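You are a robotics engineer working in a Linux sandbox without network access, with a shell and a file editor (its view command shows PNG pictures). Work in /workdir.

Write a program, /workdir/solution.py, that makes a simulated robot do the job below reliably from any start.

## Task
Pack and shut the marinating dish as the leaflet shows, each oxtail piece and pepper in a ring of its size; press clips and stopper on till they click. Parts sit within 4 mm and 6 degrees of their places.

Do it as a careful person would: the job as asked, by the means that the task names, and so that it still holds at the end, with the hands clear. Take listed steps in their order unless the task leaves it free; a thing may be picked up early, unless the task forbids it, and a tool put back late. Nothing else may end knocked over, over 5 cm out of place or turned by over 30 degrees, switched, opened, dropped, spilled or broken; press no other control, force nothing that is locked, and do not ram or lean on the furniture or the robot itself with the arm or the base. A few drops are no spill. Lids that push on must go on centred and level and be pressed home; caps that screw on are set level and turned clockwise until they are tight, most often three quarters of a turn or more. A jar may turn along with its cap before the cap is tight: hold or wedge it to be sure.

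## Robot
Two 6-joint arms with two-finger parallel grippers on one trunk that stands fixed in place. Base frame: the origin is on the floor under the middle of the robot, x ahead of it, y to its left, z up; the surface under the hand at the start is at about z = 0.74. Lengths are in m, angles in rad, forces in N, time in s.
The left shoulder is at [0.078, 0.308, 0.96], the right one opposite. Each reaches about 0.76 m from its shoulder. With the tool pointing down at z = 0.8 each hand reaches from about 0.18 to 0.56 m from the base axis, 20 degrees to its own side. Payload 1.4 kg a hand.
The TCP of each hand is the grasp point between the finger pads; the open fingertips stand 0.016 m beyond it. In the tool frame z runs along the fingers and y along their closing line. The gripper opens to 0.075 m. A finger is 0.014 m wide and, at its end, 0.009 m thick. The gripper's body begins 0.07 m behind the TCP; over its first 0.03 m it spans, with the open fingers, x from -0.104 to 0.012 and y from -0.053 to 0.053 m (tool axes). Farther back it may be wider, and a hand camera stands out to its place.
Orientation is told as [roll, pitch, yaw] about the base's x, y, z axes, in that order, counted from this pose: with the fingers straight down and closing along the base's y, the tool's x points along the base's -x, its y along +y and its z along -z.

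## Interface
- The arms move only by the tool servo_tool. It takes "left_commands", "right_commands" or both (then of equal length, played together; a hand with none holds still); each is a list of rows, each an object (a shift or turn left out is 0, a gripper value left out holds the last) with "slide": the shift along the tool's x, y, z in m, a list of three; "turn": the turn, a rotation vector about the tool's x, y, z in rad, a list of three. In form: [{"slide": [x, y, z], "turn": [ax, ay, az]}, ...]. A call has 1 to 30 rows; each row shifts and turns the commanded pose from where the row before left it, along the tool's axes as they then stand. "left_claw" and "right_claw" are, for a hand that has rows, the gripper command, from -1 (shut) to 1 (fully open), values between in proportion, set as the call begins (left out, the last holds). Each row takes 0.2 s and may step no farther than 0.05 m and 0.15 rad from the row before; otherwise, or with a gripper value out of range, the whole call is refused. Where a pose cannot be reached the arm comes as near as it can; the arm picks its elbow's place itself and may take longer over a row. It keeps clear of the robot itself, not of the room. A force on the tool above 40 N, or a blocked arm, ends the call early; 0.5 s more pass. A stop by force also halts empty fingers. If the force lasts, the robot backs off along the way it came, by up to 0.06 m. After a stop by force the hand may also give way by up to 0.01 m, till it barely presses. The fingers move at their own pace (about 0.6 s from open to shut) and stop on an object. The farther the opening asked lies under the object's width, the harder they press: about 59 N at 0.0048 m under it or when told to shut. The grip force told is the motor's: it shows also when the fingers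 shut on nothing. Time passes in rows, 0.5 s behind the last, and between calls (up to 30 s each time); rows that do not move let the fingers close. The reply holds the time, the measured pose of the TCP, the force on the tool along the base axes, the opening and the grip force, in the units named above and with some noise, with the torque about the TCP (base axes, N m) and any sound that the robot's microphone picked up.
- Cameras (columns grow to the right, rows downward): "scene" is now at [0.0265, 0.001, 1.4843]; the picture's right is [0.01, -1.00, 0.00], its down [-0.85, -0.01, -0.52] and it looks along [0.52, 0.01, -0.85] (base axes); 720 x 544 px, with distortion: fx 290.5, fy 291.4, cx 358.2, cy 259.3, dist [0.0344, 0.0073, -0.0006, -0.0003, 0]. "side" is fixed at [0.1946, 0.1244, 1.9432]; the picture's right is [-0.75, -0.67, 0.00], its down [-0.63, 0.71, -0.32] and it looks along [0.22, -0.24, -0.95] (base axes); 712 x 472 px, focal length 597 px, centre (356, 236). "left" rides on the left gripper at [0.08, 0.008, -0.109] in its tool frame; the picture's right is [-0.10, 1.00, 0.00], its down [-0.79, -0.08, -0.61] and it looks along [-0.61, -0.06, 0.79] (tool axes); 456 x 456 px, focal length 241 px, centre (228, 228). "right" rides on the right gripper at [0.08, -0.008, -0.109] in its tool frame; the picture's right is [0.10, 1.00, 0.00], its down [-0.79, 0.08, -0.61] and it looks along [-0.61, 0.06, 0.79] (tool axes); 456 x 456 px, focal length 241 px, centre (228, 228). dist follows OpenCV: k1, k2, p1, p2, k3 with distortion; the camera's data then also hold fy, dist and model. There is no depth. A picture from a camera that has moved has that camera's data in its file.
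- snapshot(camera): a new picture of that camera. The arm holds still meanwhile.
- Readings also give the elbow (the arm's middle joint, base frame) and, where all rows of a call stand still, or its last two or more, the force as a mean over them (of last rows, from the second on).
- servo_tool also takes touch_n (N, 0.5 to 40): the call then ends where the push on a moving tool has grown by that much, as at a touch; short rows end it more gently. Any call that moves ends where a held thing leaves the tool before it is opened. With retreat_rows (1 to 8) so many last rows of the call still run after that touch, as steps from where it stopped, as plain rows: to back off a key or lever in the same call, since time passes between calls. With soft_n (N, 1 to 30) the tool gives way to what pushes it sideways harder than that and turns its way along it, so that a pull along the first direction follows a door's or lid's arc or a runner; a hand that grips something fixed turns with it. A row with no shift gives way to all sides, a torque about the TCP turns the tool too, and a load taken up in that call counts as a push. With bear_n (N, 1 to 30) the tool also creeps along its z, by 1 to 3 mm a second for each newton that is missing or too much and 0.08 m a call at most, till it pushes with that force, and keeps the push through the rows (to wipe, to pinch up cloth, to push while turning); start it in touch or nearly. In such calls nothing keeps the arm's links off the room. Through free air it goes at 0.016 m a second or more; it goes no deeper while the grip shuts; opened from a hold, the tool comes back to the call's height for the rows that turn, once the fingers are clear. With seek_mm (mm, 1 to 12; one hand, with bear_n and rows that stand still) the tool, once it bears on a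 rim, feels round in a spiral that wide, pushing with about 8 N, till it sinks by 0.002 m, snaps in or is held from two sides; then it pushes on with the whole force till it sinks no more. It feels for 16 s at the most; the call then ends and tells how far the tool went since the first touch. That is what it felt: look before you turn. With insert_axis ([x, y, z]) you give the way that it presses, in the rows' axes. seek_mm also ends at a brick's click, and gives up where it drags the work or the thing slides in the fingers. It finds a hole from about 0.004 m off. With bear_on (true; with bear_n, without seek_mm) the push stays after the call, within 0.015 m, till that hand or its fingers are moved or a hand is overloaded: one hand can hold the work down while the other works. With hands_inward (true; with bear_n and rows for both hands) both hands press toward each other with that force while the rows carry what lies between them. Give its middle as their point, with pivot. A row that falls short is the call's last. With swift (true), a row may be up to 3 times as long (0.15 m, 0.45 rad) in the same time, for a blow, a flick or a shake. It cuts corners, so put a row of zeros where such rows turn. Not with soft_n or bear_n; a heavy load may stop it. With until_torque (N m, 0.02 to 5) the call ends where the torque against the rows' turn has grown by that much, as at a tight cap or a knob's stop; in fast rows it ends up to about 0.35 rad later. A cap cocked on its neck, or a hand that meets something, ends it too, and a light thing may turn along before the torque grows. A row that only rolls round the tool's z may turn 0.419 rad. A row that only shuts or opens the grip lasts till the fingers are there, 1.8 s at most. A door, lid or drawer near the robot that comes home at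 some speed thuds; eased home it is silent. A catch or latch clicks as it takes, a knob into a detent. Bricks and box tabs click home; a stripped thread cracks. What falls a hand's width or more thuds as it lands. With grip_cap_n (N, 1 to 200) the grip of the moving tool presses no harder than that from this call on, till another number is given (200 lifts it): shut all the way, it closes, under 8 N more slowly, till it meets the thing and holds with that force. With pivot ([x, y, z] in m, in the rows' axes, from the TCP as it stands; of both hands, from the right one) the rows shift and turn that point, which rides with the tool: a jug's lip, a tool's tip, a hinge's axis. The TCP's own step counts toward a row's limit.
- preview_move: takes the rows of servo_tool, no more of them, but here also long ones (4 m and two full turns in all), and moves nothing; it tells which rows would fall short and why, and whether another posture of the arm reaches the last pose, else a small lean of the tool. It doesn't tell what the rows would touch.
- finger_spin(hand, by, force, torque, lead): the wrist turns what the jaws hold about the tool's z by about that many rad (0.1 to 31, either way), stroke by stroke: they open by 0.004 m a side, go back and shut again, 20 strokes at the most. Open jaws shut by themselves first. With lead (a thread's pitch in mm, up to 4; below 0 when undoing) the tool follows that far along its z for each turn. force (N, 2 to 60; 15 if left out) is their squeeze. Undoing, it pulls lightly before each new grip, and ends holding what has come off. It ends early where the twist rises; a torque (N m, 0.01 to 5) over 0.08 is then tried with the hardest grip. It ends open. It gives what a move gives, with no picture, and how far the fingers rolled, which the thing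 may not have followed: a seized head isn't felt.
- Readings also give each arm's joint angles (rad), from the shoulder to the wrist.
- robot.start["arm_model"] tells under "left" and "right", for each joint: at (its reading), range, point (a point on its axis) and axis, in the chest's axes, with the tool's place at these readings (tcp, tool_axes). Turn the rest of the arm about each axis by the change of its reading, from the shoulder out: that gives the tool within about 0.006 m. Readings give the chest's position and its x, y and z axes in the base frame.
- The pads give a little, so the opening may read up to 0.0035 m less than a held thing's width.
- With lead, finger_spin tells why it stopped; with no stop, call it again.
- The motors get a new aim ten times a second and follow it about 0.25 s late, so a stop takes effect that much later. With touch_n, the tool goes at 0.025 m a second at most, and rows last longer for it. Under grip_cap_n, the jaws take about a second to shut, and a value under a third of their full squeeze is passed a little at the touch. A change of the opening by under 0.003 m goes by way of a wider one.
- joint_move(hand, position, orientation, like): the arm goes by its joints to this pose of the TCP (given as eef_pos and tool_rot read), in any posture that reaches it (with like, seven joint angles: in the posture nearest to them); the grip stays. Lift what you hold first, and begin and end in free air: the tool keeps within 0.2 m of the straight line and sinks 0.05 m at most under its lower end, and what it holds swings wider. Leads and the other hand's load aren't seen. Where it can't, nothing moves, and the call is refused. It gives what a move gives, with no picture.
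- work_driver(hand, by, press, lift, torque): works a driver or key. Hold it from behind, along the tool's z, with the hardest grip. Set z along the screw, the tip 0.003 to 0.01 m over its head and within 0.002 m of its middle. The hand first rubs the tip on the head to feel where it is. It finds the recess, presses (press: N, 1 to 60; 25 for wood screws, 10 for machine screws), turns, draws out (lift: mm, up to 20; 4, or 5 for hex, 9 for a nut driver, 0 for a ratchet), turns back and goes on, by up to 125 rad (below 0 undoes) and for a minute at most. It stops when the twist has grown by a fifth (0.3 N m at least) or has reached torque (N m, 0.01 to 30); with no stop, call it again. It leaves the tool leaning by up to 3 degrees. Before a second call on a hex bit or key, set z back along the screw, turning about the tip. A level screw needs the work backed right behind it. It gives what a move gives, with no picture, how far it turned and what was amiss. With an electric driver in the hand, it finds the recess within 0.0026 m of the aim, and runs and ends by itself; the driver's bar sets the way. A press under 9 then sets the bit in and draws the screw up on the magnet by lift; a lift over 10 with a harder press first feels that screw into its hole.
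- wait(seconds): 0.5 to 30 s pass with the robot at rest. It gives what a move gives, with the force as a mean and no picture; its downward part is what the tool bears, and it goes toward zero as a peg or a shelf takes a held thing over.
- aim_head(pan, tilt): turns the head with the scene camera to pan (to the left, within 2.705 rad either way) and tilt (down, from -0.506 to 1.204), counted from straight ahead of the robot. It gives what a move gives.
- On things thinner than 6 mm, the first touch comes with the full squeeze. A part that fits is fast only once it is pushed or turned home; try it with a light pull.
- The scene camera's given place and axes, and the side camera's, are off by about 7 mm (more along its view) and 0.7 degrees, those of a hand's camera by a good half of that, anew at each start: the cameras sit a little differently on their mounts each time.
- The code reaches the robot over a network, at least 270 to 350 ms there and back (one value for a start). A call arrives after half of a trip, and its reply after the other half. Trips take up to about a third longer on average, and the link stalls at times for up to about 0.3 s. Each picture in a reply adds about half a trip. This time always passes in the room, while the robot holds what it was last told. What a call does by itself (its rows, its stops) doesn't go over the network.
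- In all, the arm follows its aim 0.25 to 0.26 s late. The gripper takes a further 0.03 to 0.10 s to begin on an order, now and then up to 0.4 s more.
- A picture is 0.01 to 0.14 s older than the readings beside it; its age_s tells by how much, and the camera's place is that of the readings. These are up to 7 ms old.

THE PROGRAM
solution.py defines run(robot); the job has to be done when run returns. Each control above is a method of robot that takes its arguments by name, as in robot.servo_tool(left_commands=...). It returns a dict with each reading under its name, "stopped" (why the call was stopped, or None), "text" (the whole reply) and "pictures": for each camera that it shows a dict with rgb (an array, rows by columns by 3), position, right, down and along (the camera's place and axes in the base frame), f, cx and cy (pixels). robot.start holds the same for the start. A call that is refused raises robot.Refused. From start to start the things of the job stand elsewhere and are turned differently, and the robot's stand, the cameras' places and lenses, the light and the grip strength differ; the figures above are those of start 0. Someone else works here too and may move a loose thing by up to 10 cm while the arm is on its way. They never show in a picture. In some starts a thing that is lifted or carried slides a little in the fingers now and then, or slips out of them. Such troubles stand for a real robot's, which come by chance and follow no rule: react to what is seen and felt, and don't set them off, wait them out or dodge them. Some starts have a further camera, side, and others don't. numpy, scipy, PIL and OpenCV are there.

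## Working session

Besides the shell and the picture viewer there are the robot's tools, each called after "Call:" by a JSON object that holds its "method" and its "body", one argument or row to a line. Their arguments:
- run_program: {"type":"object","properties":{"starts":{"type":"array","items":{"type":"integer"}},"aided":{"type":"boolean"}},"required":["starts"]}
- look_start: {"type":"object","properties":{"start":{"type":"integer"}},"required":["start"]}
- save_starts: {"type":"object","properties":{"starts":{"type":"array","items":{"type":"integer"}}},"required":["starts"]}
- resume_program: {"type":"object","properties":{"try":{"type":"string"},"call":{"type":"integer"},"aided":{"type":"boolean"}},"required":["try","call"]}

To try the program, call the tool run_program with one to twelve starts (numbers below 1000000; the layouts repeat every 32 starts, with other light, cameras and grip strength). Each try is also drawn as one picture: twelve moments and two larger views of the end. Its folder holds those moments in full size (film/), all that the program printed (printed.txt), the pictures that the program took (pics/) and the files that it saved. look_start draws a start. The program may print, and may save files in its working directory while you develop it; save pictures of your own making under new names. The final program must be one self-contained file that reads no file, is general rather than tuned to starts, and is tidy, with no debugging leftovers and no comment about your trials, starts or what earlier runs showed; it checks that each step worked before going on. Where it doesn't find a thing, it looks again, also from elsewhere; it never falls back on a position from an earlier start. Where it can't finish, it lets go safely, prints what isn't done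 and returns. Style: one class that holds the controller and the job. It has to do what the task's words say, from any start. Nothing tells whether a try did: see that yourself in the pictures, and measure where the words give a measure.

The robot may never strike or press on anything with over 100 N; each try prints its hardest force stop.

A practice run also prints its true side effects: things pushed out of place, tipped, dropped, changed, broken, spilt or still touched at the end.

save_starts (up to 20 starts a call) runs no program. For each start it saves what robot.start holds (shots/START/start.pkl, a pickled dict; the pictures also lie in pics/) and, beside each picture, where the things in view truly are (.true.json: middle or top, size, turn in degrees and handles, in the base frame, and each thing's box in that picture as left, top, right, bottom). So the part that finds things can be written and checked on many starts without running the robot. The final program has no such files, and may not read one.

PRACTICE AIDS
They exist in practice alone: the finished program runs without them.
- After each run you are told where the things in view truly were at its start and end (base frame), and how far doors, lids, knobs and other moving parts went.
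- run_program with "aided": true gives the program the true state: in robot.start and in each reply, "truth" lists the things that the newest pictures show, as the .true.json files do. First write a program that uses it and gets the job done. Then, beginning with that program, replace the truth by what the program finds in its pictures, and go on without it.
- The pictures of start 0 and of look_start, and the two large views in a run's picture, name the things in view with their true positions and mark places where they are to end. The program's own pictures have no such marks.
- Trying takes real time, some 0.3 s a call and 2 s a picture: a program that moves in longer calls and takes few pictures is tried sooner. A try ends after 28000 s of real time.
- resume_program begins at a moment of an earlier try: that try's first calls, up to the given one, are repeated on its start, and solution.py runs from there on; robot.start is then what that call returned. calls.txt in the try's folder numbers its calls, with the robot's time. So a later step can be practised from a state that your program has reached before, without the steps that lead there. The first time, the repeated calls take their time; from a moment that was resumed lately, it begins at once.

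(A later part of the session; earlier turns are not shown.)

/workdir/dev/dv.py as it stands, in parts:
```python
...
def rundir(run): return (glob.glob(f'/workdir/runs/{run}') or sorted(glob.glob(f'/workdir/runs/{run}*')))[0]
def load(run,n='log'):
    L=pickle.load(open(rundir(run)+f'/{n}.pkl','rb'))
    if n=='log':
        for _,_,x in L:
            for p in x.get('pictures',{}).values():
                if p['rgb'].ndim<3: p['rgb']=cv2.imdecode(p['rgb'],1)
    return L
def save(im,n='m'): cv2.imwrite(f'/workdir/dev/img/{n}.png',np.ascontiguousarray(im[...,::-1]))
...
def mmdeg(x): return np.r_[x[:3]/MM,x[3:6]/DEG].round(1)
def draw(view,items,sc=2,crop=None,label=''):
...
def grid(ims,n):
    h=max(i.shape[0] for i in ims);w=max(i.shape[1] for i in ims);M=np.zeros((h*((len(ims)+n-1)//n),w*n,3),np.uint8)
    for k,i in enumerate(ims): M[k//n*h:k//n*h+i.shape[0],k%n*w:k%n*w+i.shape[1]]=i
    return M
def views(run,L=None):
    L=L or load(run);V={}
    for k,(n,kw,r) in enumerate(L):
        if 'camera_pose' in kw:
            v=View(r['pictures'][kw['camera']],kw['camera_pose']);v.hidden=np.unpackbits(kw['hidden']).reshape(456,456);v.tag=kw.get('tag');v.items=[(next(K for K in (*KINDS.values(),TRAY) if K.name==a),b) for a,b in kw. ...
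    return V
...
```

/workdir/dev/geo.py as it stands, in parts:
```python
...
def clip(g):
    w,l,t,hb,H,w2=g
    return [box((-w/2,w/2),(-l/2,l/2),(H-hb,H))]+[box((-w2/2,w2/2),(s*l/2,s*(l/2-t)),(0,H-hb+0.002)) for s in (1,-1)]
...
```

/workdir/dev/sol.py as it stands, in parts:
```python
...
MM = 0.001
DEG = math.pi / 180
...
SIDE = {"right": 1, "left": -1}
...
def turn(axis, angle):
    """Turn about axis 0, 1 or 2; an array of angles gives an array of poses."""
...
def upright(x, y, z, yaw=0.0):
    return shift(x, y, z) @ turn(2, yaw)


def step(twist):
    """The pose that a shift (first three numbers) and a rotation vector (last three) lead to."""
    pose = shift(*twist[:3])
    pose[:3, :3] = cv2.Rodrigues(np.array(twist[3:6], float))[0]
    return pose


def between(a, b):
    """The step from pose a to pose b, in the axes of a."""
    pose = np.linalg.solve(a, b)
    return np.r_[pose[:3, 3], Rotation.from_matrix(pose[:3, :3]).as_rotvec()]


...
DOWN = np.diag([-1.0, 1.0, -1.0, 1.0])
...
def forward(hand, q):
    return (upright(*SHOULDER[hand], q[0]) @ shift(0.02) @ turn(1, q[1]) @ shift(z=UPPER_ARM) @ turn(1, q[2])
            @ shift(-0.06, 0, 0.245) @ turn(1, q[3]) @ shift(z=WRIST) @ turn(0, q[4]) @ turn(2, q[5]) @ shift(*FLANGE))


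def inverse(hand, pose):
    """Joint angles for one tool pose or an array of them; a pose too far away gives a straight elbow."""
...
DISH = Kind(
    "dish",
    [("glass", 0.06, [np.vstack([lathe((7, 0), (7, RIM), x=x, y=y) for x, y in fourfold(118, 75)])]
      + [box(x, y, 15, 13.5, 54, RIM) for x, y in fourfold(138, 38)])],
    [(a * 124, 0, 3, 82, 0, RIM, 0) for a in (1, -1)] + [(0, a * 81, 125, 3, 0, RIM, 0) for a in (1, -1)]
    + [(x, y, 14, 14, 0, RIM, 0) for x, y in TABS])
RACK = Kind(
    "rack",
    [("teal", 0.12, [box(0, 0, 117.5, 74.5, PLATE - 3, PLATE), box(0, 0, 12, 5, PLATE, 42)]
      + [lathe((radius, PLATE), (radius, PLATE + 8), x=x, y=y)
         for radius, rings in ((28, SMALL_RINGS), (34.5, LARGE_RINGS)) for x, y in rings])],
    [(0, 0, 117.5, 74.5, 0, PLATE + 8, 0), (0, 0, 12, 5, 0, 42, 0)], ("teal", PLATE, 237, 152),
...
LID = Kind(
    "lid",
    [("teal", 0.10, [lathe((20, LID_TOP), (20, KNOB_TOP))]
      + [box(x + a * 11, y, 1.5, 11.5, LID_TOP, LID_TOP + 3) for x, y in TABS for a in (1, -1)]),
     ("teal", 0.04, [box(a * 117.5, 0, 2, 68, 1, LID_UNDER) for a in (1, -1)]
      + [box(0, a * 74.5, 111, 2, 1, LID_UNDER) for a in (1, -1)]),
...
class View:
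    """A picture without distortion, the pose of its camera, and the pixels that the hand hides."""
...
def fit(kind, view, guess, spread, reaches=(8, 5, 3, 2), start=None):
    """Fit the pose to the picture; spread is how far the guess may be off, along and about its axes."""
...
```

Call:
{"method": "resume_program", "body": {
  "try": "020_start11",
  "call": 141,
  "aided": true
}}

```text
start 11: the program ran to its end; ended at 648 s after 190 calls; force stops 0; side effects: none; picture: runs/021_start11/film.png
truly, at the start (base frame, m): marinating dish middle [0.355, -0.1, 0.77], turned -90.0 degrees; marinating rack middle [0.526, 0.239, 0.761], turned -92.0 degrees; large curried oxtail piece middle [0.361, 0.277, 0.761], turned -69.0 degrees; large curried oxtail piece middle [0.373, 0.405, 0.757], turned 177.0 degrees; large curried oxtail piece middle [0.287, 0.14, 0.761], turned 105.0 degrees; large curried oxtail piece middle [0.289, 0.23, 0.761], turned -1.0 degrees; small curried oxtail piece middle [0.218, 0.014, 0.757], turned 164.0 degrees; small curried oxtail piece middle [0.364, 0.126, 0.761], turned -2.0 degrees; scotch bonnet pepper middle [0.539, 0.034, 0.756], turned -65.0 degrees; scotch bonnet pepper middle [0.507, -0.069, 0.756], turned 67.0 degrees; marinating lid middle [0.396, -0.476, 0.757], turned -98.0 degrees; lid clip middle [0.514, -0.215, 0.751], turned -179.0 degrees; lid clip middle [0.487, -0.158, 0.751], turned -92.0 degrees; lid clip middle [0.566, -0.196, 0.751], turned 146.0 degrees; lid clip middle [0.41, -0.28, 0.751], turned 98.0 degrees; vent stopper middle [0.544, -0.148, 0.752], turned 170.0 degrees
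truly, at the end (base frame, m): marinating dish middle [0.356, -0.1, 0.77], turned -90.0 degrees; marinating rack middle [0.358, -0.103, 0.767], turned -90.0 degrees; large curried oxtail piece middle [0.361, 0.277, 0.761], turned -69.0 degrees; large curried oxtail piece middle [0.373, 0.405, 0.757], turned 177.0 degrees; large curried oxtail piece middle [0.287, 0.14, 0.761], turned 105.0 degrees; large curried oxtail piece middle [0.289, 0.23, 0.761], turned -1.0 degrees; small curried oxtail piece middle [0.218, 0.014, 0.757], turned 164.0 degrees; small curried oxtail piece middle [0.364, 0.126, 0.761], turned -2.0 degrees; scotch bonnet pepper middle [0.539, 0.034, 0.756], turned -65.0 degrees; scotch bonnet pepper middle [0.507, -0.069, 0.756], turned 67.0 degrees; marinating lid middle [0.355, -0.1, 0.81], turned -90.0 degrees; lid clip middle [0.514, -0.215, 0.751], turned -179.0 degrees; lid clip middle [0.394, -0.239, 0.799], turned -90.0 degrees; lid clip middle [0.373, 0.05, 0.751], turned -44.0 degrees; lid clip middle [0.393, 0.04, 0.798], turned -90.0 degrees; vent stopper middle [0.544, -0.148, 0.752], turned 170.0 degrees
Setback: the clip is not where it was put
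Setback: the clip is not where it was put
Setback: the lid is not where it was seen
```

```bash
cd /workdir/runs; grep -v 'locate\|lower' 021_start11/notes.txt | cut -c1-200
```

```text
141 344s PLAN clip [584.0 -186.1 740.0] right seat [405.2 46.1 788.7] cost 4.4 w37 face 270 tilt 23 spin 180   cpu 1.9
147 357s  take True gap 36.0
150 365s   aim: tool off [-5.0 -9.1 -37.1 -0.5 0.7 1.0] world [8.9 -10.4 36.0] TRUE[-10.0 11.5 36.0 -2.0] tilt 0
153 369s    true [-0.0 0.5 24.0] yaw -1 1
156 372s    true [-0.0 0.5 24.0] yaw -1 2
159 375s    true [-1.0 -1.5 22.0] yaw -1 2
162 378s   push 13.0 0 true [-8.0 5.5 18.0] 3 F [1.8 0.5 4.2] off [1.1 -0.2 0.5] [6.9 -5.0 17.7] dq [0.7 0.7 -0.1 0.2 -0.3 0.1] tau [ 0.4   2.08  1.67  0.52 -0.03  0.07] 
164 381s   push 9.0 0 true [-8.0 5.5 18.0] 3 F [1.8 -0.4 6.5] off [1.3 -0.2 0.5] [6.6 -4.5 17.8] dq [0.7 1.1 -0.0 -0.2 -0.6 -0.1] tau [ 0.72  2.88  1.95  0.32 -0.13  0.05] 
166 383s   push 5.0 0 true [-8.0 4.5 18.0] 3 F [0.5 -0.9 7.5] off [1.3 -0.2 0.4] [6.7 -4.1 17.6] dq [0.7 1.4 0.5 -1.0 -0.5 0.0] tau [ 0.47  3.22  1.84  0.06 -0.05 -0.02] 
168 385s   push 0.0 0 true [-8.0 4.5 18.0] 3 F [-0.1 -1.6 8.8] off [1.4 -0.3 0.5] [6.7 -3.8 17.5] dq [0.7 1.9 0.7 -1.5 -0.6 -0.2] tau [ 0.42  3.63  1.85 -0.15 -0.02  0.03] 
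170 388s   push 0.0 3 true [-8.0 3.5 18.0] 3 F [-1.3 -2.6 11.7] off [1.6 -0.5 0.3] [6.4 -4.1 16.9] dq [0.7 3.2 0.5 -0.3 -0.3 -0.1] tau [ 0.41  4.66  2.08 -0.46  0.11 -0.1 ] 
172 390s   push 0.0 6 true [-8.0 0.5 14.0] 3 F [1.2 0.3 12.3] off [1.8 -0.8 0.2] [6.8 -1.6 12.3] dq [0.5 3.7 0.8 1.6 0.0 -0.3] tau [ 0.3   5.52  3.54  0.53  0.15 -0.03] 
174 392s   push 0.0 10 true [-8.0 0.5 14.0] 3 F [-0.2 -1.0 15.8] off [1.8 -0.6 0.1] [6.4 -1.7 11.5] dq [0.4 4.9 1.6 2.2 0.3 -0.2] tau [ 0.24  6.89  3.92  0.26  0.26 -0.04] 
176 394s   push 0.0 15 true [-8.0 0.5 14.0] 3 F [0.2 -1.2 21.2] off [1.5 -0.4 0.1] [6.2 -1.9 11.0] dq [0.5 6.2 3.0 2.7 0.9 -0.2] tau [ 0.43  9.24  5.34  0.38  0.31 -0.05] 
178 397s   push 0.0 20 true [-8.0 0.5 14.0] 2 F [0.4 -1.5 25.1] off [1.2 0.1 0.3] [4.9 -3.5 7.8] dq [0.4 7.5 3.8 3.4 1.3 -0.2] tau [ 0.61 10.9   6.27  0.42  0.33 -0.1 ] 
180 399s   push 0.0 25 true [-9.0 0.5 14.0] 1 F [-0.4 -1.3 26.9] off [0.4 0.4 0.5] [2.7 -4.4 2.4] dq [0.6 8.4 4.8 4.2 2.2 -0.2] tau [ 0.3  11.64  6.52  0.31  0.5  -0.13] 
181 401s   !!  stopped in row 5 (right hand): the arm was blocked; the commanded pose is now the measured one
182 401s   push 0.0 30 true [-10.0 0.5 14.0] 1 F [0.3 -2.5 32.6] off [1.2 -1.7 0.5] [7.8 1.5 12.4] dq [0.8 10.9 6.2 5.9 3.7 -0.6] tau [ 0.97 14.72  8.61  1.    0.38 -0.01] 
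183 404s   eased F[1.1 0.4 1.0] lag[-0.3 4.8 9.1]
186 407s SETBACK the clip is not where it was put
186 407s  CONFIRM clip False TRUE[21.0 -10.5 -49.0 46.0] tilt 180
188 415s survey 17 dish[6.5 9.8 -0.0 -0.3] pepp[10.6 12.6 0.0 70.9] pepp[12.3 11.7 0.0 -72.5] larg[6.6 12.9 0.0 165.4] larg[3.8 8.6 -0.0 -9.7] larg[5.8 7.6 -0.0 -6.4] larg[3.7 11.2 -0.0 171.3] smal[5.
188 415s PLAN clip [500.8 -148.3 740.0] right seat [324.6 -229.2 784.8] cost 1.8 w37 face 270 tilt 0 spin 180   cpu 1.1
194 432s  take True gap 35.8
197 438s   aim: tool off [3.4 10.5 -45.6 -0.4 1.7 0.5] world [-10.6 -3.9 45.5] TRUE[11.0 3.5 42.0 0.0] tilt 1
200 442s    true [-2.0 -2.5 23.0] yaw 0 1
203 445s    true [3.0 1.5 22.0] yaw 0 0
206 448s    true [1.0 -0.5 18.0] yaw 1 0
209 452s   push 13.0 0 true [-2.0 -1.5 15.0] 1 F [-0.3 -0.3 0.9] off [0.4 -0.2 -0.1] [2.5 1.8 14.5] dq [-0.1 0.0 0.4 0.0 0.1 -0.0] tau [ 0.08  0.19  0.02 -0.11 -0.05 -0.05] 
211 454s   push 9.0 0 true [-2.0 -1.5 14.0] 0 F [-0.5 0.1 4.5] off [0.3 -0.1 -0.1] [2.5 1.6 13.4] dq [-0.1 0.4 0.8 -0.9 -0.0 -0.1] tau [-0.02  0.96  0.56 -0.29 -0.07 -0.07] 
213 456s   push 5.0 0 true [-2.0 -1.5 14.0] 0 F [-0.7 0.2 6.8] off [0.2 -0.1 -0.0] [2.5 1.6 13.3] dq [-0.1 0.9 1.3 -1.9 0.0 -0.1] tau [-0.05  1.46  0.87 -0.44 -0.15 -0.1 ] 
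215 459s   push 0.0 0 true [-3.0 -1.5 14.0] 0 F [-1.0 1.4 10.9] off [0.3 -0.1 -0.0] [2.7 1.2 13.2] dq [-0.0 1.7 1.6 -2.9 -0.0 0.0] tau [-0.43  2.41  1.59 -0.58 -0.06 -0.05] 
217 461s   push 0.0 3 true [-3.0 -1.5 14.0] 1 F [-1.3 0.5 14.7] off [0.5 -0.1 0.1] [2.6 1.2 13.0] dq [-0.1 2.2 1.8 -3.1 -0.7 -0.2] tau [-0.2   3.23  2.02 -0.82 -0.29 -0.1 ] 
219 463s   push 0.0 6 true [-3.0 -1.5 14.0] 1 F [-0.6 1.4 17.9] off [0.6 -0.1 0.2] [2.6 1.1 12.9] dq [-0.1 2.8 2.1 -3.5 -1.4 -0.3] tau [-0.36  4.12  2.94 -0.72 -0.35 -0.08] 
221 466s   push 0.0 10 true [-3.0 -1.5 14.0] 1 F [-0.9 1.2 21.3] off [0.6 -0.1 0.1] [2.6 1.0 12.7] dq [-0.0 3.5 2.5 -4.0 -2.4 -0.2] tau [-0.39  4.79  3.31 -0.98 -0.45 -0.04] 
223 468s   push 0.0 15 true [-3.0 -0.5 14.0] 0 F [-1.0 0.1 25.3] off [0.5 -0.1 0.0] [2.7 1.2 12.3] dq [-0.0 4.2 3.2 -4.8 -3.4 -0.2] tau [-0.08  5.73  3.84 -1.18 -0.76 -0.08] 
225 470s   push 0.0 20 true [-3.0 -0.5 14.0] 0 F [0.2 0.6 28.5] off [0.1 0.1 -0.0] [0.2 -0.1 9.8] dq [-0.1 4.9 3.3 -5.3 -4.6 -0.2] tau [-0.16  6.53  4.74 -1.08 -0.87 -0.04] 
227 472s   push 0.0 25 true [-4.0 -0.5 13.0] 1 F [-0.2 0.6 30.9] off [-0.2 0.2 -0.1] [-0.6 -0.5 7.7] dq [-0.0 5.3 3.8 -5.9 -5.8 -0.2] tau [-0.18  7.02  4.91 -1.29 -0.99 -0.07] 
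229 475s   push 0.0 30 true [-4.0 -0.5 13.0] 2 F [0.5 1.6 35.6] off [-0.3 -0.1 -0.2] [-0.5 -0.2 7.0] dq [0.2 6.1 4.4 -6.6 -6.5 -0.0] tau [-0.4   8.25  6.08 -1.21 -1.13 -0.05] 
230 477s   eased F[-1.6 -1.0 2.7] lag[2.5 6.1 -5.7]
233 481s SETBACK the clip is not where it was put
233 481s  CONFIRM clip False 
235 489s survey 17 dish[8.8 8.8 -0.0 0.6] pepp[10.6 12.6 0.0 70.9] pepp[12.3 11.7 0.0 -72.5] larg[6.6 12.9 0.0 165.4] larg[3.8 8.6 -0.0 -9.7] larg[5.8 7.6 -0.0 -6.4] larg[3.7 11.2 -0.0 171.3] smal[5.3
235 489s PLAN clip [244.2 -235.3 740.0] right seat [405.0 -230.3 785.9] cost 3.6 w37 face 90 tilt -15 spin 180   cpu 2.2
241 506s  take True gap 35.9
244 512s   aim: tool off [7.6 -2.5 -49.1 -0.4 -1.7 -1.0] world [-2.4 -5.8 49.3] TRUE[4.0 4.5 50.0 1.0] tilt 1
247 516s    true [3.0 -1.5 25.0] yaw 0 1
250 519s    true [2.0 0.5 23.0] yaw 0 1
253 522s    true [2.0 0.5 20.0] yaw 0 1
256 526s   push 13.0 0 true [2.0 -0.5 13.0] 1 F [0.2 -0.5 0.7] off [-0.1 0.0 0.1] [-0.2 0.4 12.7] dq [-0.1 0.1 -0.3 0.3 0.0 -0.2] tau [ 0.16  0.25  0.22  0.05 -0.02  0.  ] 
258 528s   push 9.0 0 true [1.0 -0.5 8.0] 1 F [0.9 -0.3 0.9] off [-0.3 0.1 -0.0] [0.8 0.3 8.2] dq [0.1 -0.0 -0.2 0.6 0.1 -0.1] tau [ 0.15  0.44  0.53  0.21  0.   -0.03] 
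260 531s   push 5.0 0 true [1.0 -0.5 5.0] 1 F [0.6 0.1 1.2] off [-0.4 -0.1 -0.0] [0.9 -0.0 5.1] dq [0.0 0.2 -0.3 0.5 -0.0 -0.1] tau [ 0.01  0.42  0.41  0.08  0.13 -0.03] 
262 533s   push 0.0 0 true [1.0 -0.5 0.0] 1 F [0.1 0.1 0.8] off [-0.4 0.1 -0.1] [1.4 0.2 0.1] dq [0.0 0.1 -0.1 0.5 0.1 -0.1] tau [-0.04  0.26  0.18  0.01  0.07  0.02] 
263 535s   !! snap 
264 535s   push 0.0 3 true [-0.0 0.5 -2.0] 1 F [0.5 0.2 2.6] off [-0.2 -0.3 0.0] [1.2 -0.8 -2.3] dq [0.0 0.3 0.4 0.2 1.2 -0.1] tau [-0.09  0.97  0.72  0.14  0.12  0.03] snap
265 538s   eased F[-0.5 0.3 2.1] lag[3.6 7.1 -2.3]
268 541s   sits clip True [-0.6 0.6 -0.2 0.0 0.0 -0.4]
268 541s  CONFIRM clip True TRUE[0.0 -0.5 -2.0 0.0] tilt 0
268 541s PLAN clip [425.0 -271.7 740.0] right seat [327.9 -230.5 784.8] cost 1.8 w37 face 90 tilt 0 spin 180   cpu 1.4
274 554s  take True gap 36.3
277 560s SETBACK the lid is not where it was seen
285 577s survey 17 dish[7.6 9.0 -0.0 0.6] pepp[10.6 12.6 0.0 70.9] pepp[12.3 11.7 0.0 -72.5] larg[6.6 12.9 0.0 165.4] larg[3.8 8.6 -0.0 -9.7] larg[5.8 7.6 -0.0 -6.4] larg[3.7 11.2 -0.0 171.3] smal[5.3
285 577s PLAN clip [421.0 -275.7 740.2] right seat [402.2 48.9 788.7] cost 3.3 w37 face 90 tilt 8 spin 0   cpu 1.4
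291 594s  take True gap 36.3
294 603s   aim: tool off [0.7 4.9 -40.1 -0.0 2.1 -0.3] world [-5.0 -6.4 39.6] TRUE[-4.0 -4.5 39.0 -1.0] tilt 2
297 607s    true [-1.0 2.5 24.0] yaw -1 2
300 610s    true [1.0 2.5 23.0] yaw -1 2
303 613s    true [-2.0 1.5 15.0] yaw -1 1
306 617s   push 13.0 0 true [0.0 4.5 18.0] 1 F [-1.6 -2.0 0.1] off [0.0 -0.0 0.0] [0.2 1.4 17.1] dq [-0.1 -0.2 1.4 -1.1 -0.0 -0.1] tau [ 0.13 -0.26 -0.65 -0.61 -0.05 -0.08] 
308 619s   push 9.0 0 true [1.0 4.5 15.0] 1 F [-1.7 -1.9 0.4] off [-0.0 0.0 -0.0] [0.3 1.4 14.0] dq [-0.0 -0.2 1.5 -1.3 -0.0 -0.1] tau [ 0.06 -0.17 -0.62 -0.64 -0.01 -0.09] 
310 622s   push 5.0 0 true [0.0 4.5 9.0] 1 F [0.2 0.7 0.3] off [-0.2 0.2 0.1] [0.2 0.8 8.3] dq [-0.0 -0.4 1.5 -1.4 -0.0 -0.1] tau [-0.18  0.21  0.23  0.13  0.07  0.  ] 
312 624s   push 0.0 0 true [0.0 3.5 6.0] 1 F [-0.8 -0.3 0.4] off [-0.2 0.2 0.1] [-0.1 0.5 5.3] dq [-0.0 -0.1 1.5 -1.6 -0.0 -0.1] tau [-0.1   0.02 -0.17 -0.24  0.02 -0.1 ] 
314 626s   push 0.0 3 true [-1.0 3.5 2.0] 1 F [-0.9 -0.5 2.4] off [-0.5 0.4 0.1] [-0.9 -0.0 0.2] dq [-0.0 0.3 1.8 -1.6 -0.1 -0.1] tau [-0.17  0.95  0.26 -0.31  0.03  0.  ] 
316 628s   push 0.0 6 true [-1.0 3.5 2.0] 1 F [-0.5 0.5 5.6] off [-0.6 0.2 0.1] [-1.1 -0.1 -0.2] dq [0.0 1.5 1.8 -1.4 -0.1 -0.1] tau [-0.35  2.5   1.25 -0.13  0.12 -0.02] 
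318 631s   push 0.0 10 true [-1.0 3.5 2.0] 1 F [2.0 1.6 9.8] off [-0.7 -0.1 0.1] [-1.4 -0.7 -0.7] dq [0.1 3.2 1.7 -1.3 -0.2 0.0] tau [ 0.15  4.79  2.98  0.44 -0.02  0.05] 
320 633s   push 0.0 15 true [-1.0 3.5 1.0] 1 F [0.7 0.8 14.7] off [-1.0 -0.2 0.1] [-2.1 -0.2 -1.5] dq [0.1 4.6 2.6 -1.8 -0.2 -0.0] tau [-0.02  6.83  3.71  0.03  0.   -0.  ] 
322 635s   push 0.0 20 true [-1.0 3.5 1.0] 1 F [0.0 0.6 18.7] off [-1.0 -0.1 0.2] [-2.1 -0.5 -2.0] dq [0.1 6.1 3.6 -2.4 -0.7 -0.1] tau [-0.2   8.63  4.51 -0.17 -0.   -0.03] 
324 637s   push 0.0 25 true [0.0 3.5 1.0] 1 F [0.9 0.4 23.7] off [-1.5 -0.2 0.4] [-2.9 -1.5 -3.5] dq [0.3 7.7 4.3 -3.0 -0.5 -0.1] tau [ 0.14 11.01  5.84 -0.09 -0.14  0.  ] 
326 640s   push 0.0 30 true [0.0 3.5 1.0] 2 F [-1.6 -1.8 27.2] off [-2.0 -0.0 0.3] [-4.2 -2.1 -6.4] dq [0.3 8.9 5.2 -3.6 -0.7 -0.1] tau [ 0.05 12.16  5.73 -0.92 -0.12 -0.12] 
327 642s   eased F[-4.3 -4.5 0.4] lag[3.1 5.9 6.4]
330 646s   sits clip True [1.6 1.3 -0.6 -0.0 0.0 -3.3]
330 646s  CONFIRM clip True TRUE[0.0 0.5 -2.0 0.0] tilt 0
331 648s joint_move 1.900000000000091 [0.0 -0.2 0.1 0.0 -0.1 -0.0] -0.747]
right_elbow: [0.2287, -0.1226, 1.1019]
chest position: [-0.0001, 0.0001, 0.9599]
chest axes: [[1.0, 0.0, 0.0], [0.0, 1.0, 0.0], [0.0, 0.0, 1.0]]
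head pan, tilt: [-0.119, 1.002]
stops so far: 1
331 648s END
```

```bash
cd /workdir/dev; grep 'lower' ../runs/021_start11/notes.txt | head -12 | cut -c1-120; cat > k2.py <<'E'
from dv import *
def rd(r,h):
    ro,pi,ya=r[h+'_tool_rot'];return upright(*r[h+'_eef_pos'],ya)@turn(1,pi)@turn(0,ro)@DOWN
def jac(h,q):
    T=forward(h,q);R=T[:3,:3];J=np.array([between(T,forward(h,q+1e-5*e)) for e in np.eye(6)]).T/1e-5
    return np.vstack([R@J[:3],R@J[3:]])
D={}
for run in ('020_start11','020_start16','020_start19','020_start21','019_start9','019_start20','019_start11','018_start16','018_start21'):
    L=pickle.load(open(rundir(run)+'/log.pkl','rb'))
    for h in SIDE:
        aim=rd(L[0][2],h);q=inverse(h,aim);R=[]
        for k,(n,kw,r) in enumerate(L):
            if h+'_commands' not in kw: continue
            if 'bear_n' in kw or r['stopped'] or 'out of reach' in r['text'] or 'would meet' in r['text']: break
            A=[inverse(h,aim)]
            for row in kw[h+'_commands']: aim=aim@step(np.r_[row.get('slide',[0,0,0]),row.get('turn',[0,0,0])]);A.append(inverse(h,aim))
            q0,q=q,inverse(h,rd(r,h))
            R.append(dict(k=k,A=np.array(A),q0=q0,q=q,gap=r[h+'_finger_gap'],ff=r[h+'_finger_force'],F=r[h+'_contact_force'],J=jac(h,q),t=r['time_s'],ja=np.delete(r[h+'_joint angles'],2),rest=not kw[h+'_commands'][-1]))
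        D[run,h]=R
pickle.dump(D,open('lagdata.pkl','wb'))
R=D['020_start11','right']
for x in R[6:48]: print(x['k'],len(x['A']),'dcmd',((x['A'][-1]-x['A'][0])/DEG).round(1),'dq',((x['q']-x['q0'])/DEG).round(1),'lag',((x['A'][-1]-x['q'])/DEG).round(2),x['ff']>5)
E
python k2.py | sed 's/  */ /g'
```

```text
146 356s   lower [36.0 13.0 0.0] miss [-0.5 1.5 1.5] F[0.2 0.1 0.2] lag[0.1 11.9 12.7]
152 369s   lower [30.0 26.0] miss [-0.6 0.3 -1.3] F[1.0 0.8 0.4] lag[-5.1 8.0 15.8]
155 372s   lower [26.0 22.0] miss [-0.5 -0.4 1.5] F[0.8 0.7 0.3] lag[-4.4 8.7 15.6]
158 375s   lower [23.0 19.0] miss [1.4 0.9 3.4] F[-1.1 -1.3 0.5] lag[-5.5 8.4 11.3]
160 377s   lower [17.0] miss [7.9 -6.3 1.9] F[-0.8 0.0 1.5] lag[-4.4 5.9 9.3]
193 431s   lower [36.0 13.0 0.0] miss [-1.3 0.7 -0.3] F[-2.4 -0.9 0.0] lag[5.5 6.4 0.9]
199 442s   lower [30.0 26.0] miss [2.3 0.4 0.8] F[0.5 0.6 0.3] lag[3.8 5.0 -2.3]
202 445s   lower [26.0 22.0] miss [-2.9 -1.0 -0.6] F[1.4 0.9 -0.8] lag[5.5 5.2 0.0]
205 448s   lower [23.0 19.0] miss [-1.3 0.5 -0.1] F[-1.1 0.5 0.5] lag[6.5 6.9 -0.6]
207 450s   lower [17.0] miss [-0.6 0.6 0.4] F[-0.6 0.0 0.3] lag[7.0 6.7 -1.0]
240 505s   lower [36.0 13.0 0.0] miss [-0.1 0.1 -0.8] F[-2.5 -1.1 1.2] lag[5.5 9.7 -1.8]
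246 516s   lower [30.0 26.0] miss [-1.1 0.6 -1.7] F[1.2 -1.1 0.4] lag[6.2 6.2 -0.6]
89 12 dcmd [ 19.9 17.2 19.9 -63.4 18.5 76.1] dq [ 19.9 16.7 20.3 -63.8 18.1 76.4] lag [ 0.25 0.44 -0.6 0.45 0.17 0.07] False
91 23 dcmd [-118.1 1.7 -42.7 77.8 15.6 -4.4] dq [-117.9 2.4 -43.3 77.6 15.4 -4.5] lag [ 0.09 -0.3 0.03 0.62 0.35 0.14] False
93 31 dcmd [133.1 14.3 1.4 -16. -0.6 -52.6] dq [132.9 13.4 2. -15.7 -0.4 -52.5] lag [ 0.32 0.59 -0.61 0.26 0.22 0.01] False
95 10 dcmd [ 0.7 3. 4.9 -8.1 0.4 0.6] dq [ 0.7 3. 4.7 -7.6 0.2 0.6] lag [ 0.28 0.56 -0.33 -0.18 0.39 0.02] False
96 8 dcmd [-0. 2.5 2. -4.7 0.2 0. ] dq [ 0.1 2.6 1.9 -4.8 0.2 -0. ] lag [ 0.18 0.49 -0.24 -0.08 0.3 0.07] False
97 7 dcmd [-0.4 1.5 0.9 -2.2 -0.1 0.1] dq [-0.1 1.3 1. -2.2 -0. 0.1] lag [-0.04 0.65 -0.37 -0.11 0.25 0.04] False
98 4 dcmd [0. 0. 0. 0. 0. 0.] dq [-0.1 -0. 0.2 -0.3 -0.1 -0. ] lag [ 0.05 0.66 -0.58 0.19 0.38 0.08] True
99 4 dcmd [-0. -1.8 -0.9 2.7 -0. -0. ] dq [-0.1 -1. 0. 1. -0. -0. ] lag [ 0.11 -0.18 -1.49 1.9 0.42 0.08] True
101 6 dcmd [ 0.1 -0.8 -0.9 1.7 0. 0. ] dq [ 0.1 -0.8 -0.8 1.8 -0. 0.1] lag [ 0.12 -0.22 -1.58 1.86 0.48 0.03] True
102 7 dcmd [ 0.1 2. 0.9 -3.1 0.1 -0. ] dq [-0. 1.4 0. -1.3 -0. -0.1] lag [ 0.2 0.37 -0.69 0.08 0.57 0.06] True
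103 4 dcmd [0. 0. 0. 0. 0. 0.] dq [ 0. -0. 0. -0.1 0.1 0.1] lag [ 0.16 0.39 -0.73 0.18 0.5 -0.09] False
104 8 dcmd [-0.2 -7.3 -5.3 12.8 -0.5 0. ] dq [-0.2 -6.9 -5. 12.3 -0. -0.2] lag [ 0.15 -0. -0.99 0.66 0.03 0.14] False
105 31 dcmd [-133.5 -13.4 -3. 17. 0.5 51.9] dq [-133.6 -12.6 -3.9 16.9 0.5 51.7] lag [ 0.19 -0.78 -0.1 0.71 0.05 0.37] False
107 22 dcmd [124.5 16.1 -1.4 -14.9 -0.7 29. ] dq [124.3 14.8 -0.4 -14.5 -0.9 29.1] lag [ 0.4 0.54 -1.04 0.32 0.3 0.23] False
109 10 dcmd [ 0.9 3.5 3.2 -7.4 0.5 0.6] dq [ 1. 3.4 2.6 -7. 0.5 0.5] lag [ 0.3 0.62 -0.46 -0.09 0.3 0.31] False
110 8 dcmd [-0.5 2.5 2.3 -4.6 0. 0.1] dq [-0.2 2.2 2.6 -5. 0.1 0.1] lag [ 0.02 0.96 -0.75 0.27 0.22 0.31] False
111 7 dcmd [-0. 1.8 0.5 -1.9 -0.1 0. ] dq [-0.1 2. 0.5 -2. 0. 0.2] lag [ 0.14 0.8 -0.75 0.34 0.09 0.13] False
112 4 dcmd [0. 0. 0. 0. 0. 0.] dq [-0. -0. 0.1 -0.3 -0. -0.1] lag [ 0.15 0.82 -0.87 0.59 0.13 0.25] True
113 4 dcmd [-0. -1.7 -0.9 2.6 -0. -0. ] dq [-0.1 -0.4 -0.4 1.5 -0.1 -0. ] lag [ 0.28 -0.48 -1.37 1.78 0.21 0.28] True
115 5 dcmd [ 0.5 -1.3 0.7 -0.2 0.3 0.6] dq [ 0.5 -1.3 0.1 0.6 0.4 0.4] lag [ 0.32 -0.56 -0.78 1.05 0.16 0.52] True
116 7 dcmd [ 0.2 1.6 1.4 -3.2 -0.1 0.3] dq [ 0.2 0.6 1.2 -2.3 -0. 0.7] lag [ 0.4 0.45 -0.55 0.14 0.14 0.09] True
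117 4 dcmd [0. 0. 0. 0. 0. 0.] dq [-0. 0. 0.1 -0. -0.1 -0. ] lag [ 0.41 0.4 -0.63 0.16 0.2 0.1 ] False
118 8 dcmd [-0.5 -7.3 -5.4 12.8 -0.2 -0.2] dq [-0.3 -6.8 -5. 12.2 0. -0.3] lag [ 0.2 -0.06 -1.04 0.77 -0.01 0.21] False
119 8 dcmd [-12. -17.7 13.8 -10.6 -15.1 -15.7] dq [-11.8 -17.7 13.1 -9.8 -14.8 -15.5] lag [ 0. -0.06 -0.31 -0.09 -0.28 0.04] False
121 15 dcmd [-48.1 27.2 -19.2 7.4 14.8 22.2] dq [-48.5 26.8 -18.8 6.6 14. 21.5] lag [ 0.43 0.43 -0.63 0.68 0.49 0.72] False
123 5 dcmd [ 0.1 0.4 1.2 -1.1 0.5 0.9] dq [ 0.1 0.6 0.8 -0.7 0.4 0.9] lag [ 0.43 0.24 -0.18 0.23 0.59 0.72] False
124 8 dcmd [ 0.1 2.2 2. -4.4 0.1 0. ] dq [ 0.1 2.1 1.8 -4.1 0.4 0.2] lag [ 0.36 0.32 0.01 -0.13 0.27 0.59] False
125 7 dcmd [ 0.1 1.6 0.9 -2.5 -0.3 -0.1] dq [ 0.1 1.5 1.1 -2.8 -0. 0.1] lag [ 0.36 0.4 -0.24 0.19 -0.02 0.41] False
126 4 dcmd [0. 0. 0. 0. 0. 0.] dq [-0. 0.2 -0.1 0. -0.1 -0. ] lag [ 0.4 0.25 -0.18 0.19 0.05 0.44] True
127 7 dcmd [-0. -5.3 -3.3 8.6 0. -0. ] dq [-0. -3.9 -2.7 7.5 0.1 0.1] lag [ 0.36 -1.14 -0.85 1.33 -0.03 0.31] True
128 19 dcmd [ 56.7 -16.2 13.2 2.6 -0.1 48.6] dq [ 56.7 -16.9 12.9 3.7 0.3 48.9] lag [ 0.35 -0.45 -0.56 0.22 -0.38 0.06] True
130 10 dcmd [ 7.9 21. -36.7 15.7 -0.1 8. ] dq [ 7.9 19.7 -34.7 14.5 -0.1 7.9] lag [ 0.34 0.86 -2.49 1.46 -0.42 0.14] True
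132 10 dcmd [ -8.2 -19.7 34.8 -15.1 -1.4 -8. ] dq [ -7.7 -18.5 33.3 -14. -1. -7.5] lag [-0.08 -0.36 -1.02 0.36 -0.79 -0.42] True
133 8 dcmd [-0.2 0.6 3.9 -5.4 -0.4 -0.5] dq [-0.2 0.2 3.7 -5.1 -0.7 -0.9] lag [-0.02 0.13 -0.78 0.11 -0.5 -0.11] True
134 7 dcmd [ 0.2 1.6 1.3 -2.5 0.3 0.3] dq [-0.1 1.4 1.4 -2.6 0. -0.1] lag [ 0.29 0.37 -0.83 0.21 -0.22 0.35] True
135 7 dcmd [ 0.2 2.1 1.5 -3.3 0.3 0.5] dq [ 0.1 1.7 1. -2.5 0.3 0.2] lag [ 0.41 0.81 -0.37 -0.6 -0.28 0.6 ] True
```

```bash
cd /workdir/dev; python - <<'E'
from dv import *
L=pickle.load(open(rundir('021_start11')+'/log.pkl','rb'))
for k in range(151,163):
    n,kw,r=L[k]
    if n=='servo_tool':
        R=kw['right_commands'];print(k,len(R),mmdeg(np.sum([np.r_[x.get('slide',[0,0,0]),x.get('turn',[0,0,0])] for x in R],0)),r['right_eef_pos'],np.degrees(np.delete(r['right_joint angles'],2)).round(2),r['right_contact_force'],r['time_s'])
E
```

```text
151 6 [-7.1  8.6  9.7  0.6 -0.7 -1. ] [0.3949, 0.0287, 0.843] [ 42.    42.4   77.52  46.12  72.59 -44.81] [1.2, 0.5, 0.0] 367.4
152 2 [ 0.4 -1.   2.1  0.6 -0.   0.2] [0.3953, 0.0294, 0.8395] [ 42.11  42.23  78.72  44.4   72.88 -44.29] [1.0, 0.8, 0.4] 368.6
154 2 [-1.2  0.  -1.7  0.  -0.  -0. ] [0.3952, 0.0296, 0.8403] [ 42.23  42.11  78.72  44.4   72.88 -44.29] [-3.1, -2.5, 0.3] 370.3
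155 3 [ 0.7 -0.2  2.7 -0.1  0.1  0.1] [0.3948, 0.0295, 0.839] [ 42.23  42.11  78.9   44.12  72.88 -44.29] [0.8, 0.7, 0.3] 371.7
157 2 [-0.1 -0.   1.1  0.  -0.  -0. ] [0.3946, 0.0298, 0.8389] [ 42.23  42.11  78.9   44.12  72.88 -44.18] [-0.2, -0.8, -0.3] 373.4
158 3 [ 1.5 -0.3  4.7  0.   0.  -0. ] [0.3963, 0.0308, 0.8374] [ 42.23  42.28  79.01  43.49  73.11 -44.18] [-1.1, -1.3, 0.5] 374.8
160 3 [12.2 -8.8  0.5  0.6  0.   1.5] [0.4039, 0.0222, 0.8343] [ 40.91  42.51  79.41  42.97  73.22 -44.  ] [-0.8, 0.0, 1.5] 376.7
161 5 [-3.3  7.8  7.7 -0.5 -0.2 -1.2] [0.4019, 0.0246, 0.8329] [ 41.31  42.    80.67  41.42  73.28 -44.29] [-1.9, -3.1, 4.5] 378.5
```

```bash
cd /workdir/dev; cat > k3.py <<'E'
from dv import *
D=pickle.load(open('lagdata.pkl','rb'))
def last_dir(A,j):
    # signed length of the last monotone stretch of the command
    d=np.diff(A[:,j]);d=d[abs(d)>1e-6]
    if not len(d): return 0
    s=np.sign(d[-1]);t=0
    for x in d[::-1]:
        if np.sign(x)!=s and abs(x)>2e-4: break
        t+=x
    return t
for key,R in D.items():
    if len(R)<14: continue
    out=[]
    for j in range(6):
        X=[];y=[]
        for x in R:
            t=last_dir(x['A'],j)
            if abs(t)>1.3*DEG and x['rest'] and x['ff']<5: X.append([np.sign(t),1,x['J'][2,j] if j in(1,2,3,4) else 0]);y.append((x['A'][-1,j]-x['q'][j])/DEG)
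        X=np.array(X);y=np.array(y)
        if len(y)<7: out.append('-');continue
        c=np.linalg.lstsq(X,y,rcond=None)[0];out.append(f'f{c[0]:.2f} b{np.mean(y-c[0]*X[:,0]):+.2f} r{np.std(y-X@c):.2f}')
    print(key[0][-7:],key[1][0],' | '.join(out))
E
python k3.py
```

```text
start11 r f0.10 b+0.26 r0.12 | f0.22 b+0.20 r0.24 | f0.18 b-0.53 r0.35 | f0.27 b+0.37 r0.24 | f0.26 b+0.10 r0.09 | f0.16 b+0.20 r0.15
start11 l f0.11 b-0.03 r0.11 | f0.60 b-0.07 r0.18 | f0.32 b-0.12 r0.23 | f0.17 b+0.08 r0.24 | - | f0.28 b+0.07 r0.16
start16 r f0.18 b+0.02 r0.14 | f0.32 b-0.11 r0.14 | f0.25 b-0.03 r0.17 | f0.31 b+0.14 r0.20 | - | f0.09 b+0.01 r0.14
start16 l f0.09 b+0.04 r0.10 | f0.42 b+0.09 r0.29 | f0.21 b-0.31 r0.53 | f0.38 b+0.29 r0.35 | f0.29 b+0.02 r0.11 | f0.17 b+0.01 r0.16
start19 l f0.24 b+0.02 r0.09 | f0.52 b-0.15 r0.23 | f0.36 b-0.01 r0.49 | f0.33 b+0.03 r0.38 | f0.37 b-0.03 r0.08 | f0.33 b+0.06 r0.09
start21 l f0.25 b-0.04 r0.10 | f0.25 b-0.02 r0.16 | f0.17 b+0.22 r0.42 | f0.35 b-0.15 r0.37 | f0.27 b+0.00 r0.09 | f0.16 b-0.09 r0.11
_start9 l f0.15 b-0.04 r0.13 | f0.39 b-0.09 r0.17 | f0.33 b-0.03 r0.29 | f0.30 b+0.11 r0.24 | f0.26 b+0.01 r0.15 | f0.21 b-0.16 r0.16
start20 l f0.10 b-0.01 r0.10 | f0.29 b+0.04 r0.26 | f0.20 b+0.08 r0.32 | f0.25 b-0.11 r0.26 | f0.28 b+0.07 r0.12 | f0.22 b+0.06 r0.17
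start11 l f0.14 b+0.11 r0.19 | f0.41 b-0.02 r0.20 | f0.32 b+0.03 r0.30 | f0.26 b-0.03 r0.26 | f0.37 b-0.03 r0.15 | f0.25 b+0.13 r0.18
start16 r f0.23 b-0.14 r0.18 | f0.31 b-0.08 r0.23 | f0.09 b-0.23 r0.40 | f0.29 b+0.29 r0.25 | f0.29 b-0.03 r0.16 | f0.24 b+0.01 r0.16
start16 l f0.12 b+0.01 r0.12 | f0.41 b+0.11 r0.21 | f0.18 b+0.07 r0.34 | f0.34 b-0.25 r0.25 | f0.11 b+0.00 r0.17 | f0.23 b-0.01 r0.13
start21 r f0.13 b-0.03 r0.14 | f0.24 b+0.11 r0.18 | f0.20 b-0.16 r0.33 | f0.28 b-0.01 r0.21 | f0.05 b+0.11 r0.17 | f0.13 b-0.02 r0.17
start21 l f0.23 b+0.05 r0.12 | f0.38 b-0.09 r0.23 | f0.27 b-0.07 r0.37 | f0.39 b+0.08 r0.29 | f0.29 b-0.01 r0.13 | f0.09 b+0.02 r0.17
```

```bash
cd /workdir/dev; cat > k4.py <<'E'
from dv import *
D=pickle.load(open('lagdata.pkl','rb'))
F0=np.array([.15,.36,.24,.3,.27,.2])*DEG
rows=[]
for key,R in D.items():
    s=np.zeros(6);prev=None;prev2=None
    for x in R:
        s0=s.copy()
        for d in np.diff(x['A'],axis=0): s=np.clip(s+d/F0,-1,1)
        lag0=x['A'][0]-x['q0'];lag=x['A'][-1]-x['q'];mv=x['J'][:3]@(x['A'][-1]-x['A'][0])
        if prev is not None and prev['rest'] and x['rest'] and len(x['A'])>2 and .003<np.linalg.norm(mv)<.03 and abs(mv[2])>.002 and abs(x['gap']-prev['gap'])<.003 and abs(x['F'][2])<2.2 and abs(prev['F'][2])<2.5 and not (mv[2]>0 and x['ff']>5):
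            rows.append((lag0,lag,s0,s.copy(),x['J'],prev['A'][0]-prev['q0']-F0*sp,x['q']-x['q0']))
        prev=x;sp=s0
print(len(rows))
L0,L1,S0,S1,J,Lp,dq=map(np.array,zip(*rows))
def ev(n,P):
    e=np.einsum('nij,nj->ni',J[:,:3],L1-P)/MM;print(n,((L1-P)/DEG).std(0).round(2),'xy rms %.2f p90 %.2f z %.2f mean z %.2f'%(np.sqrt((e[:,:2]**2).sum(1).mean()),np.percentile(np.hypot(*e[:,:2].T),90),e[:,2].std(),e[:,2].mean()))
ev('keep',L0);ev('fric',L0+F0*(S1-S0));ev('half',L0+.5*F0*(S1-S0))
P=[]
for j in range(6):
    X=np.c_[L0[:,j],F0[j]*S0[:,j],F0[j]*S1[:,j],Lp[:,j]];c=np.linalg.lstsq(X,L1[:,j],rcond=None)[0];print(j,c.round(2));P.append(X@c)
ev('reg',np.array(P).T)
E
python k4.py
```

```text
225
keep [0.14 0.31 0.47 0.4  0.16 0.17] xy rms 1.44 p90 2.10 z 2.14 mean z -0.76
fric [0.13 0.26 0.46 0.37 0.13 0.15] xy rms 1.44 p90 1.98 z 1.84 mean z -0.22
half [0.12 0.27 0.46 0.38 0.13 0.15] xy rms 1.29 p90 1.77 z 1.86 mean z -0.49
0 [ 0.53 -0.24  0.65  0.17]
1 [ 0.71 -0.52  0.86  0.05]
2 [ 0.41 -0.19  0.63  0.2 ]
3 [ 0.56 -0.44  1.07  0.25]
4 [ 0.76 -0.64  0.81  0.1 ]
5 [ 0.73 -0.65  0.74  0.09]
reg [0.1  0.24 0.38 0.34 0.12 0.14] xy rms 1.25 p90 1.69 z 1.50 mean z 0.19
```

```bash
cd /workdir/dev; cat b1.py | head -30; cat > d1.py <<'E'
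from dv import *
obs=[];ims=[]
for run in ('020_start11','020_start16','020_start21','020_start19','019_start9','019_start20','018_start16','018_start21','017_start16'):
    L=load(run);V=views(run,L)
    for k,v in V.items():
        for kind,p in v.items:
            if kind is DISH and not any(K in(RACK,LID) and P[2,3]>.80 for K,P in v.items):
                s=fit(DISH,v,p,[.01,.01,.002,.01,.01,.1],(5,3,2))
                if s.seen>.5 and s.support>.5: obs.append((run,k,v.rgb,v.focal,v.centre,v.camera,v.hidden,s.pose));break
    del L,V
print([(o[0][-2:],o[1]) for o in obs]);pickle.dump(obs,open('dishobs.pkl','wb'))
for o in obs[::max(1,len(obs)//4)][:4]:
    v=View(dict(rgb=o[2],f=o[3],cx=o[4][0]+.5,cy=o[4][1]+.5),o[5]);v.hidden=o[6];ims.append(draw(v,[(DISH,o[7])],2,label=f'{o[0]}:{o[1]}')[:520])
save(grid(ims,2))
E
python d1.py
```

```text
# benchmark: rack in the dish
from dv import *
def tp(t):
    P=tpose(t);return P@turn(2,math.pi/2) if kindof(t) in (CLIP,LARGE,SMALL) else P
def cases(runs):
    for run in runs:
        L=load(run);V=views(run,L);T={}
        for k,(n,kw,r) in enumerate(L):
            if r.get('truth') and r.get('pictures'):
                for t in r['truth']:
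                    if kindof(t) in (RACK,DISH): T[kindof(t)]=t
            if k in V and RACK in T and abs(T[RACK]['foot_top_z'][0]-.746)<.0015 and any(K in (RACK,) for K,_ in V[k].items):
                yield run,k,V[k],tp(T[RACK]),tp(T[DISH]),[(kindof(t),tp(t)) for t in r['truth'] if kindof(t) in FOOD]
if __name__=='__main__':
  rng=np.random.default_rng(1);OFF={'018_start21':{'left':(-7,3.6,1),'right':(-4.5,10,0)}};ims=[]
  for run in ('018_start21','018_start16'):
    E=[];C=list(cases([run]))
    for run,k,v,R,D,food in C:
        R=R@turn(2,math.pi*round(wrap(heading(D)-heading(R))/math.pi))
        q=[b for a,b in v.items if a is RACK][0];E.append((v.hand,(q-R)[:3,3]))
    off={h:np.median([e for g,e in E if g==h],0) for h in {g for g,_ in E}};print(run,off)
    for run,k,v,R,D,food in C:
        o=shift(*off[v.hand]);rel=np.linalg.solve(R,D);clear=v.hidden.copy()
        for K,P in food: v.hide(apply(o@P,Thing(K,P).hull()))
        guess=shift(*rng.normal(0,.005,2))@o@R@turn(2,rng.normal(0,.02));out=[];mid=apply(np.linalg.inv(o@R),v.tool[:3,3]);mid[2]=.007
        dl=[(c,l,[apply(rel,S) for S in SS]) for c,l,SS in DISH.layers]
        for lay in ([RING_WALLS]+dl,[RING_WALLS],[RING_WALLS]+dl+RACK.layers):
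            K=replace(RACK,layers=lay);t0=time.time()
            g=search(K,v,guess,.024,np.arange(-6,7,2)*DEG,.003);s=fit(K,v,g,[0.01,0.01,0.004,0.01,0.01,0.1],(6,5,3,2,2))
            out.append('%s s%.2f c%.2f h%2d'%(((apply(s.pose,mid)-apply(o@R,mid))/MM).round(1),s.support,s.contrast,s.holes))
[('11', 66), ('11', 76), ('11', 120), ('11', 141), ('11', 206), ('11', 226), ('11', 243), ('16', 81), ('16', 44), ('16', 337), ('16', 354), ('16', 365), ('16', 376), ('16', 386), ('21', 40), ('21', 98), ('21', 168), ('21', 185), ('21', 198), ('21', 200), ('21', 213), ('21', 244), ('21', 265), ('21', 284), ('21', 291), ('21', 311)]
```

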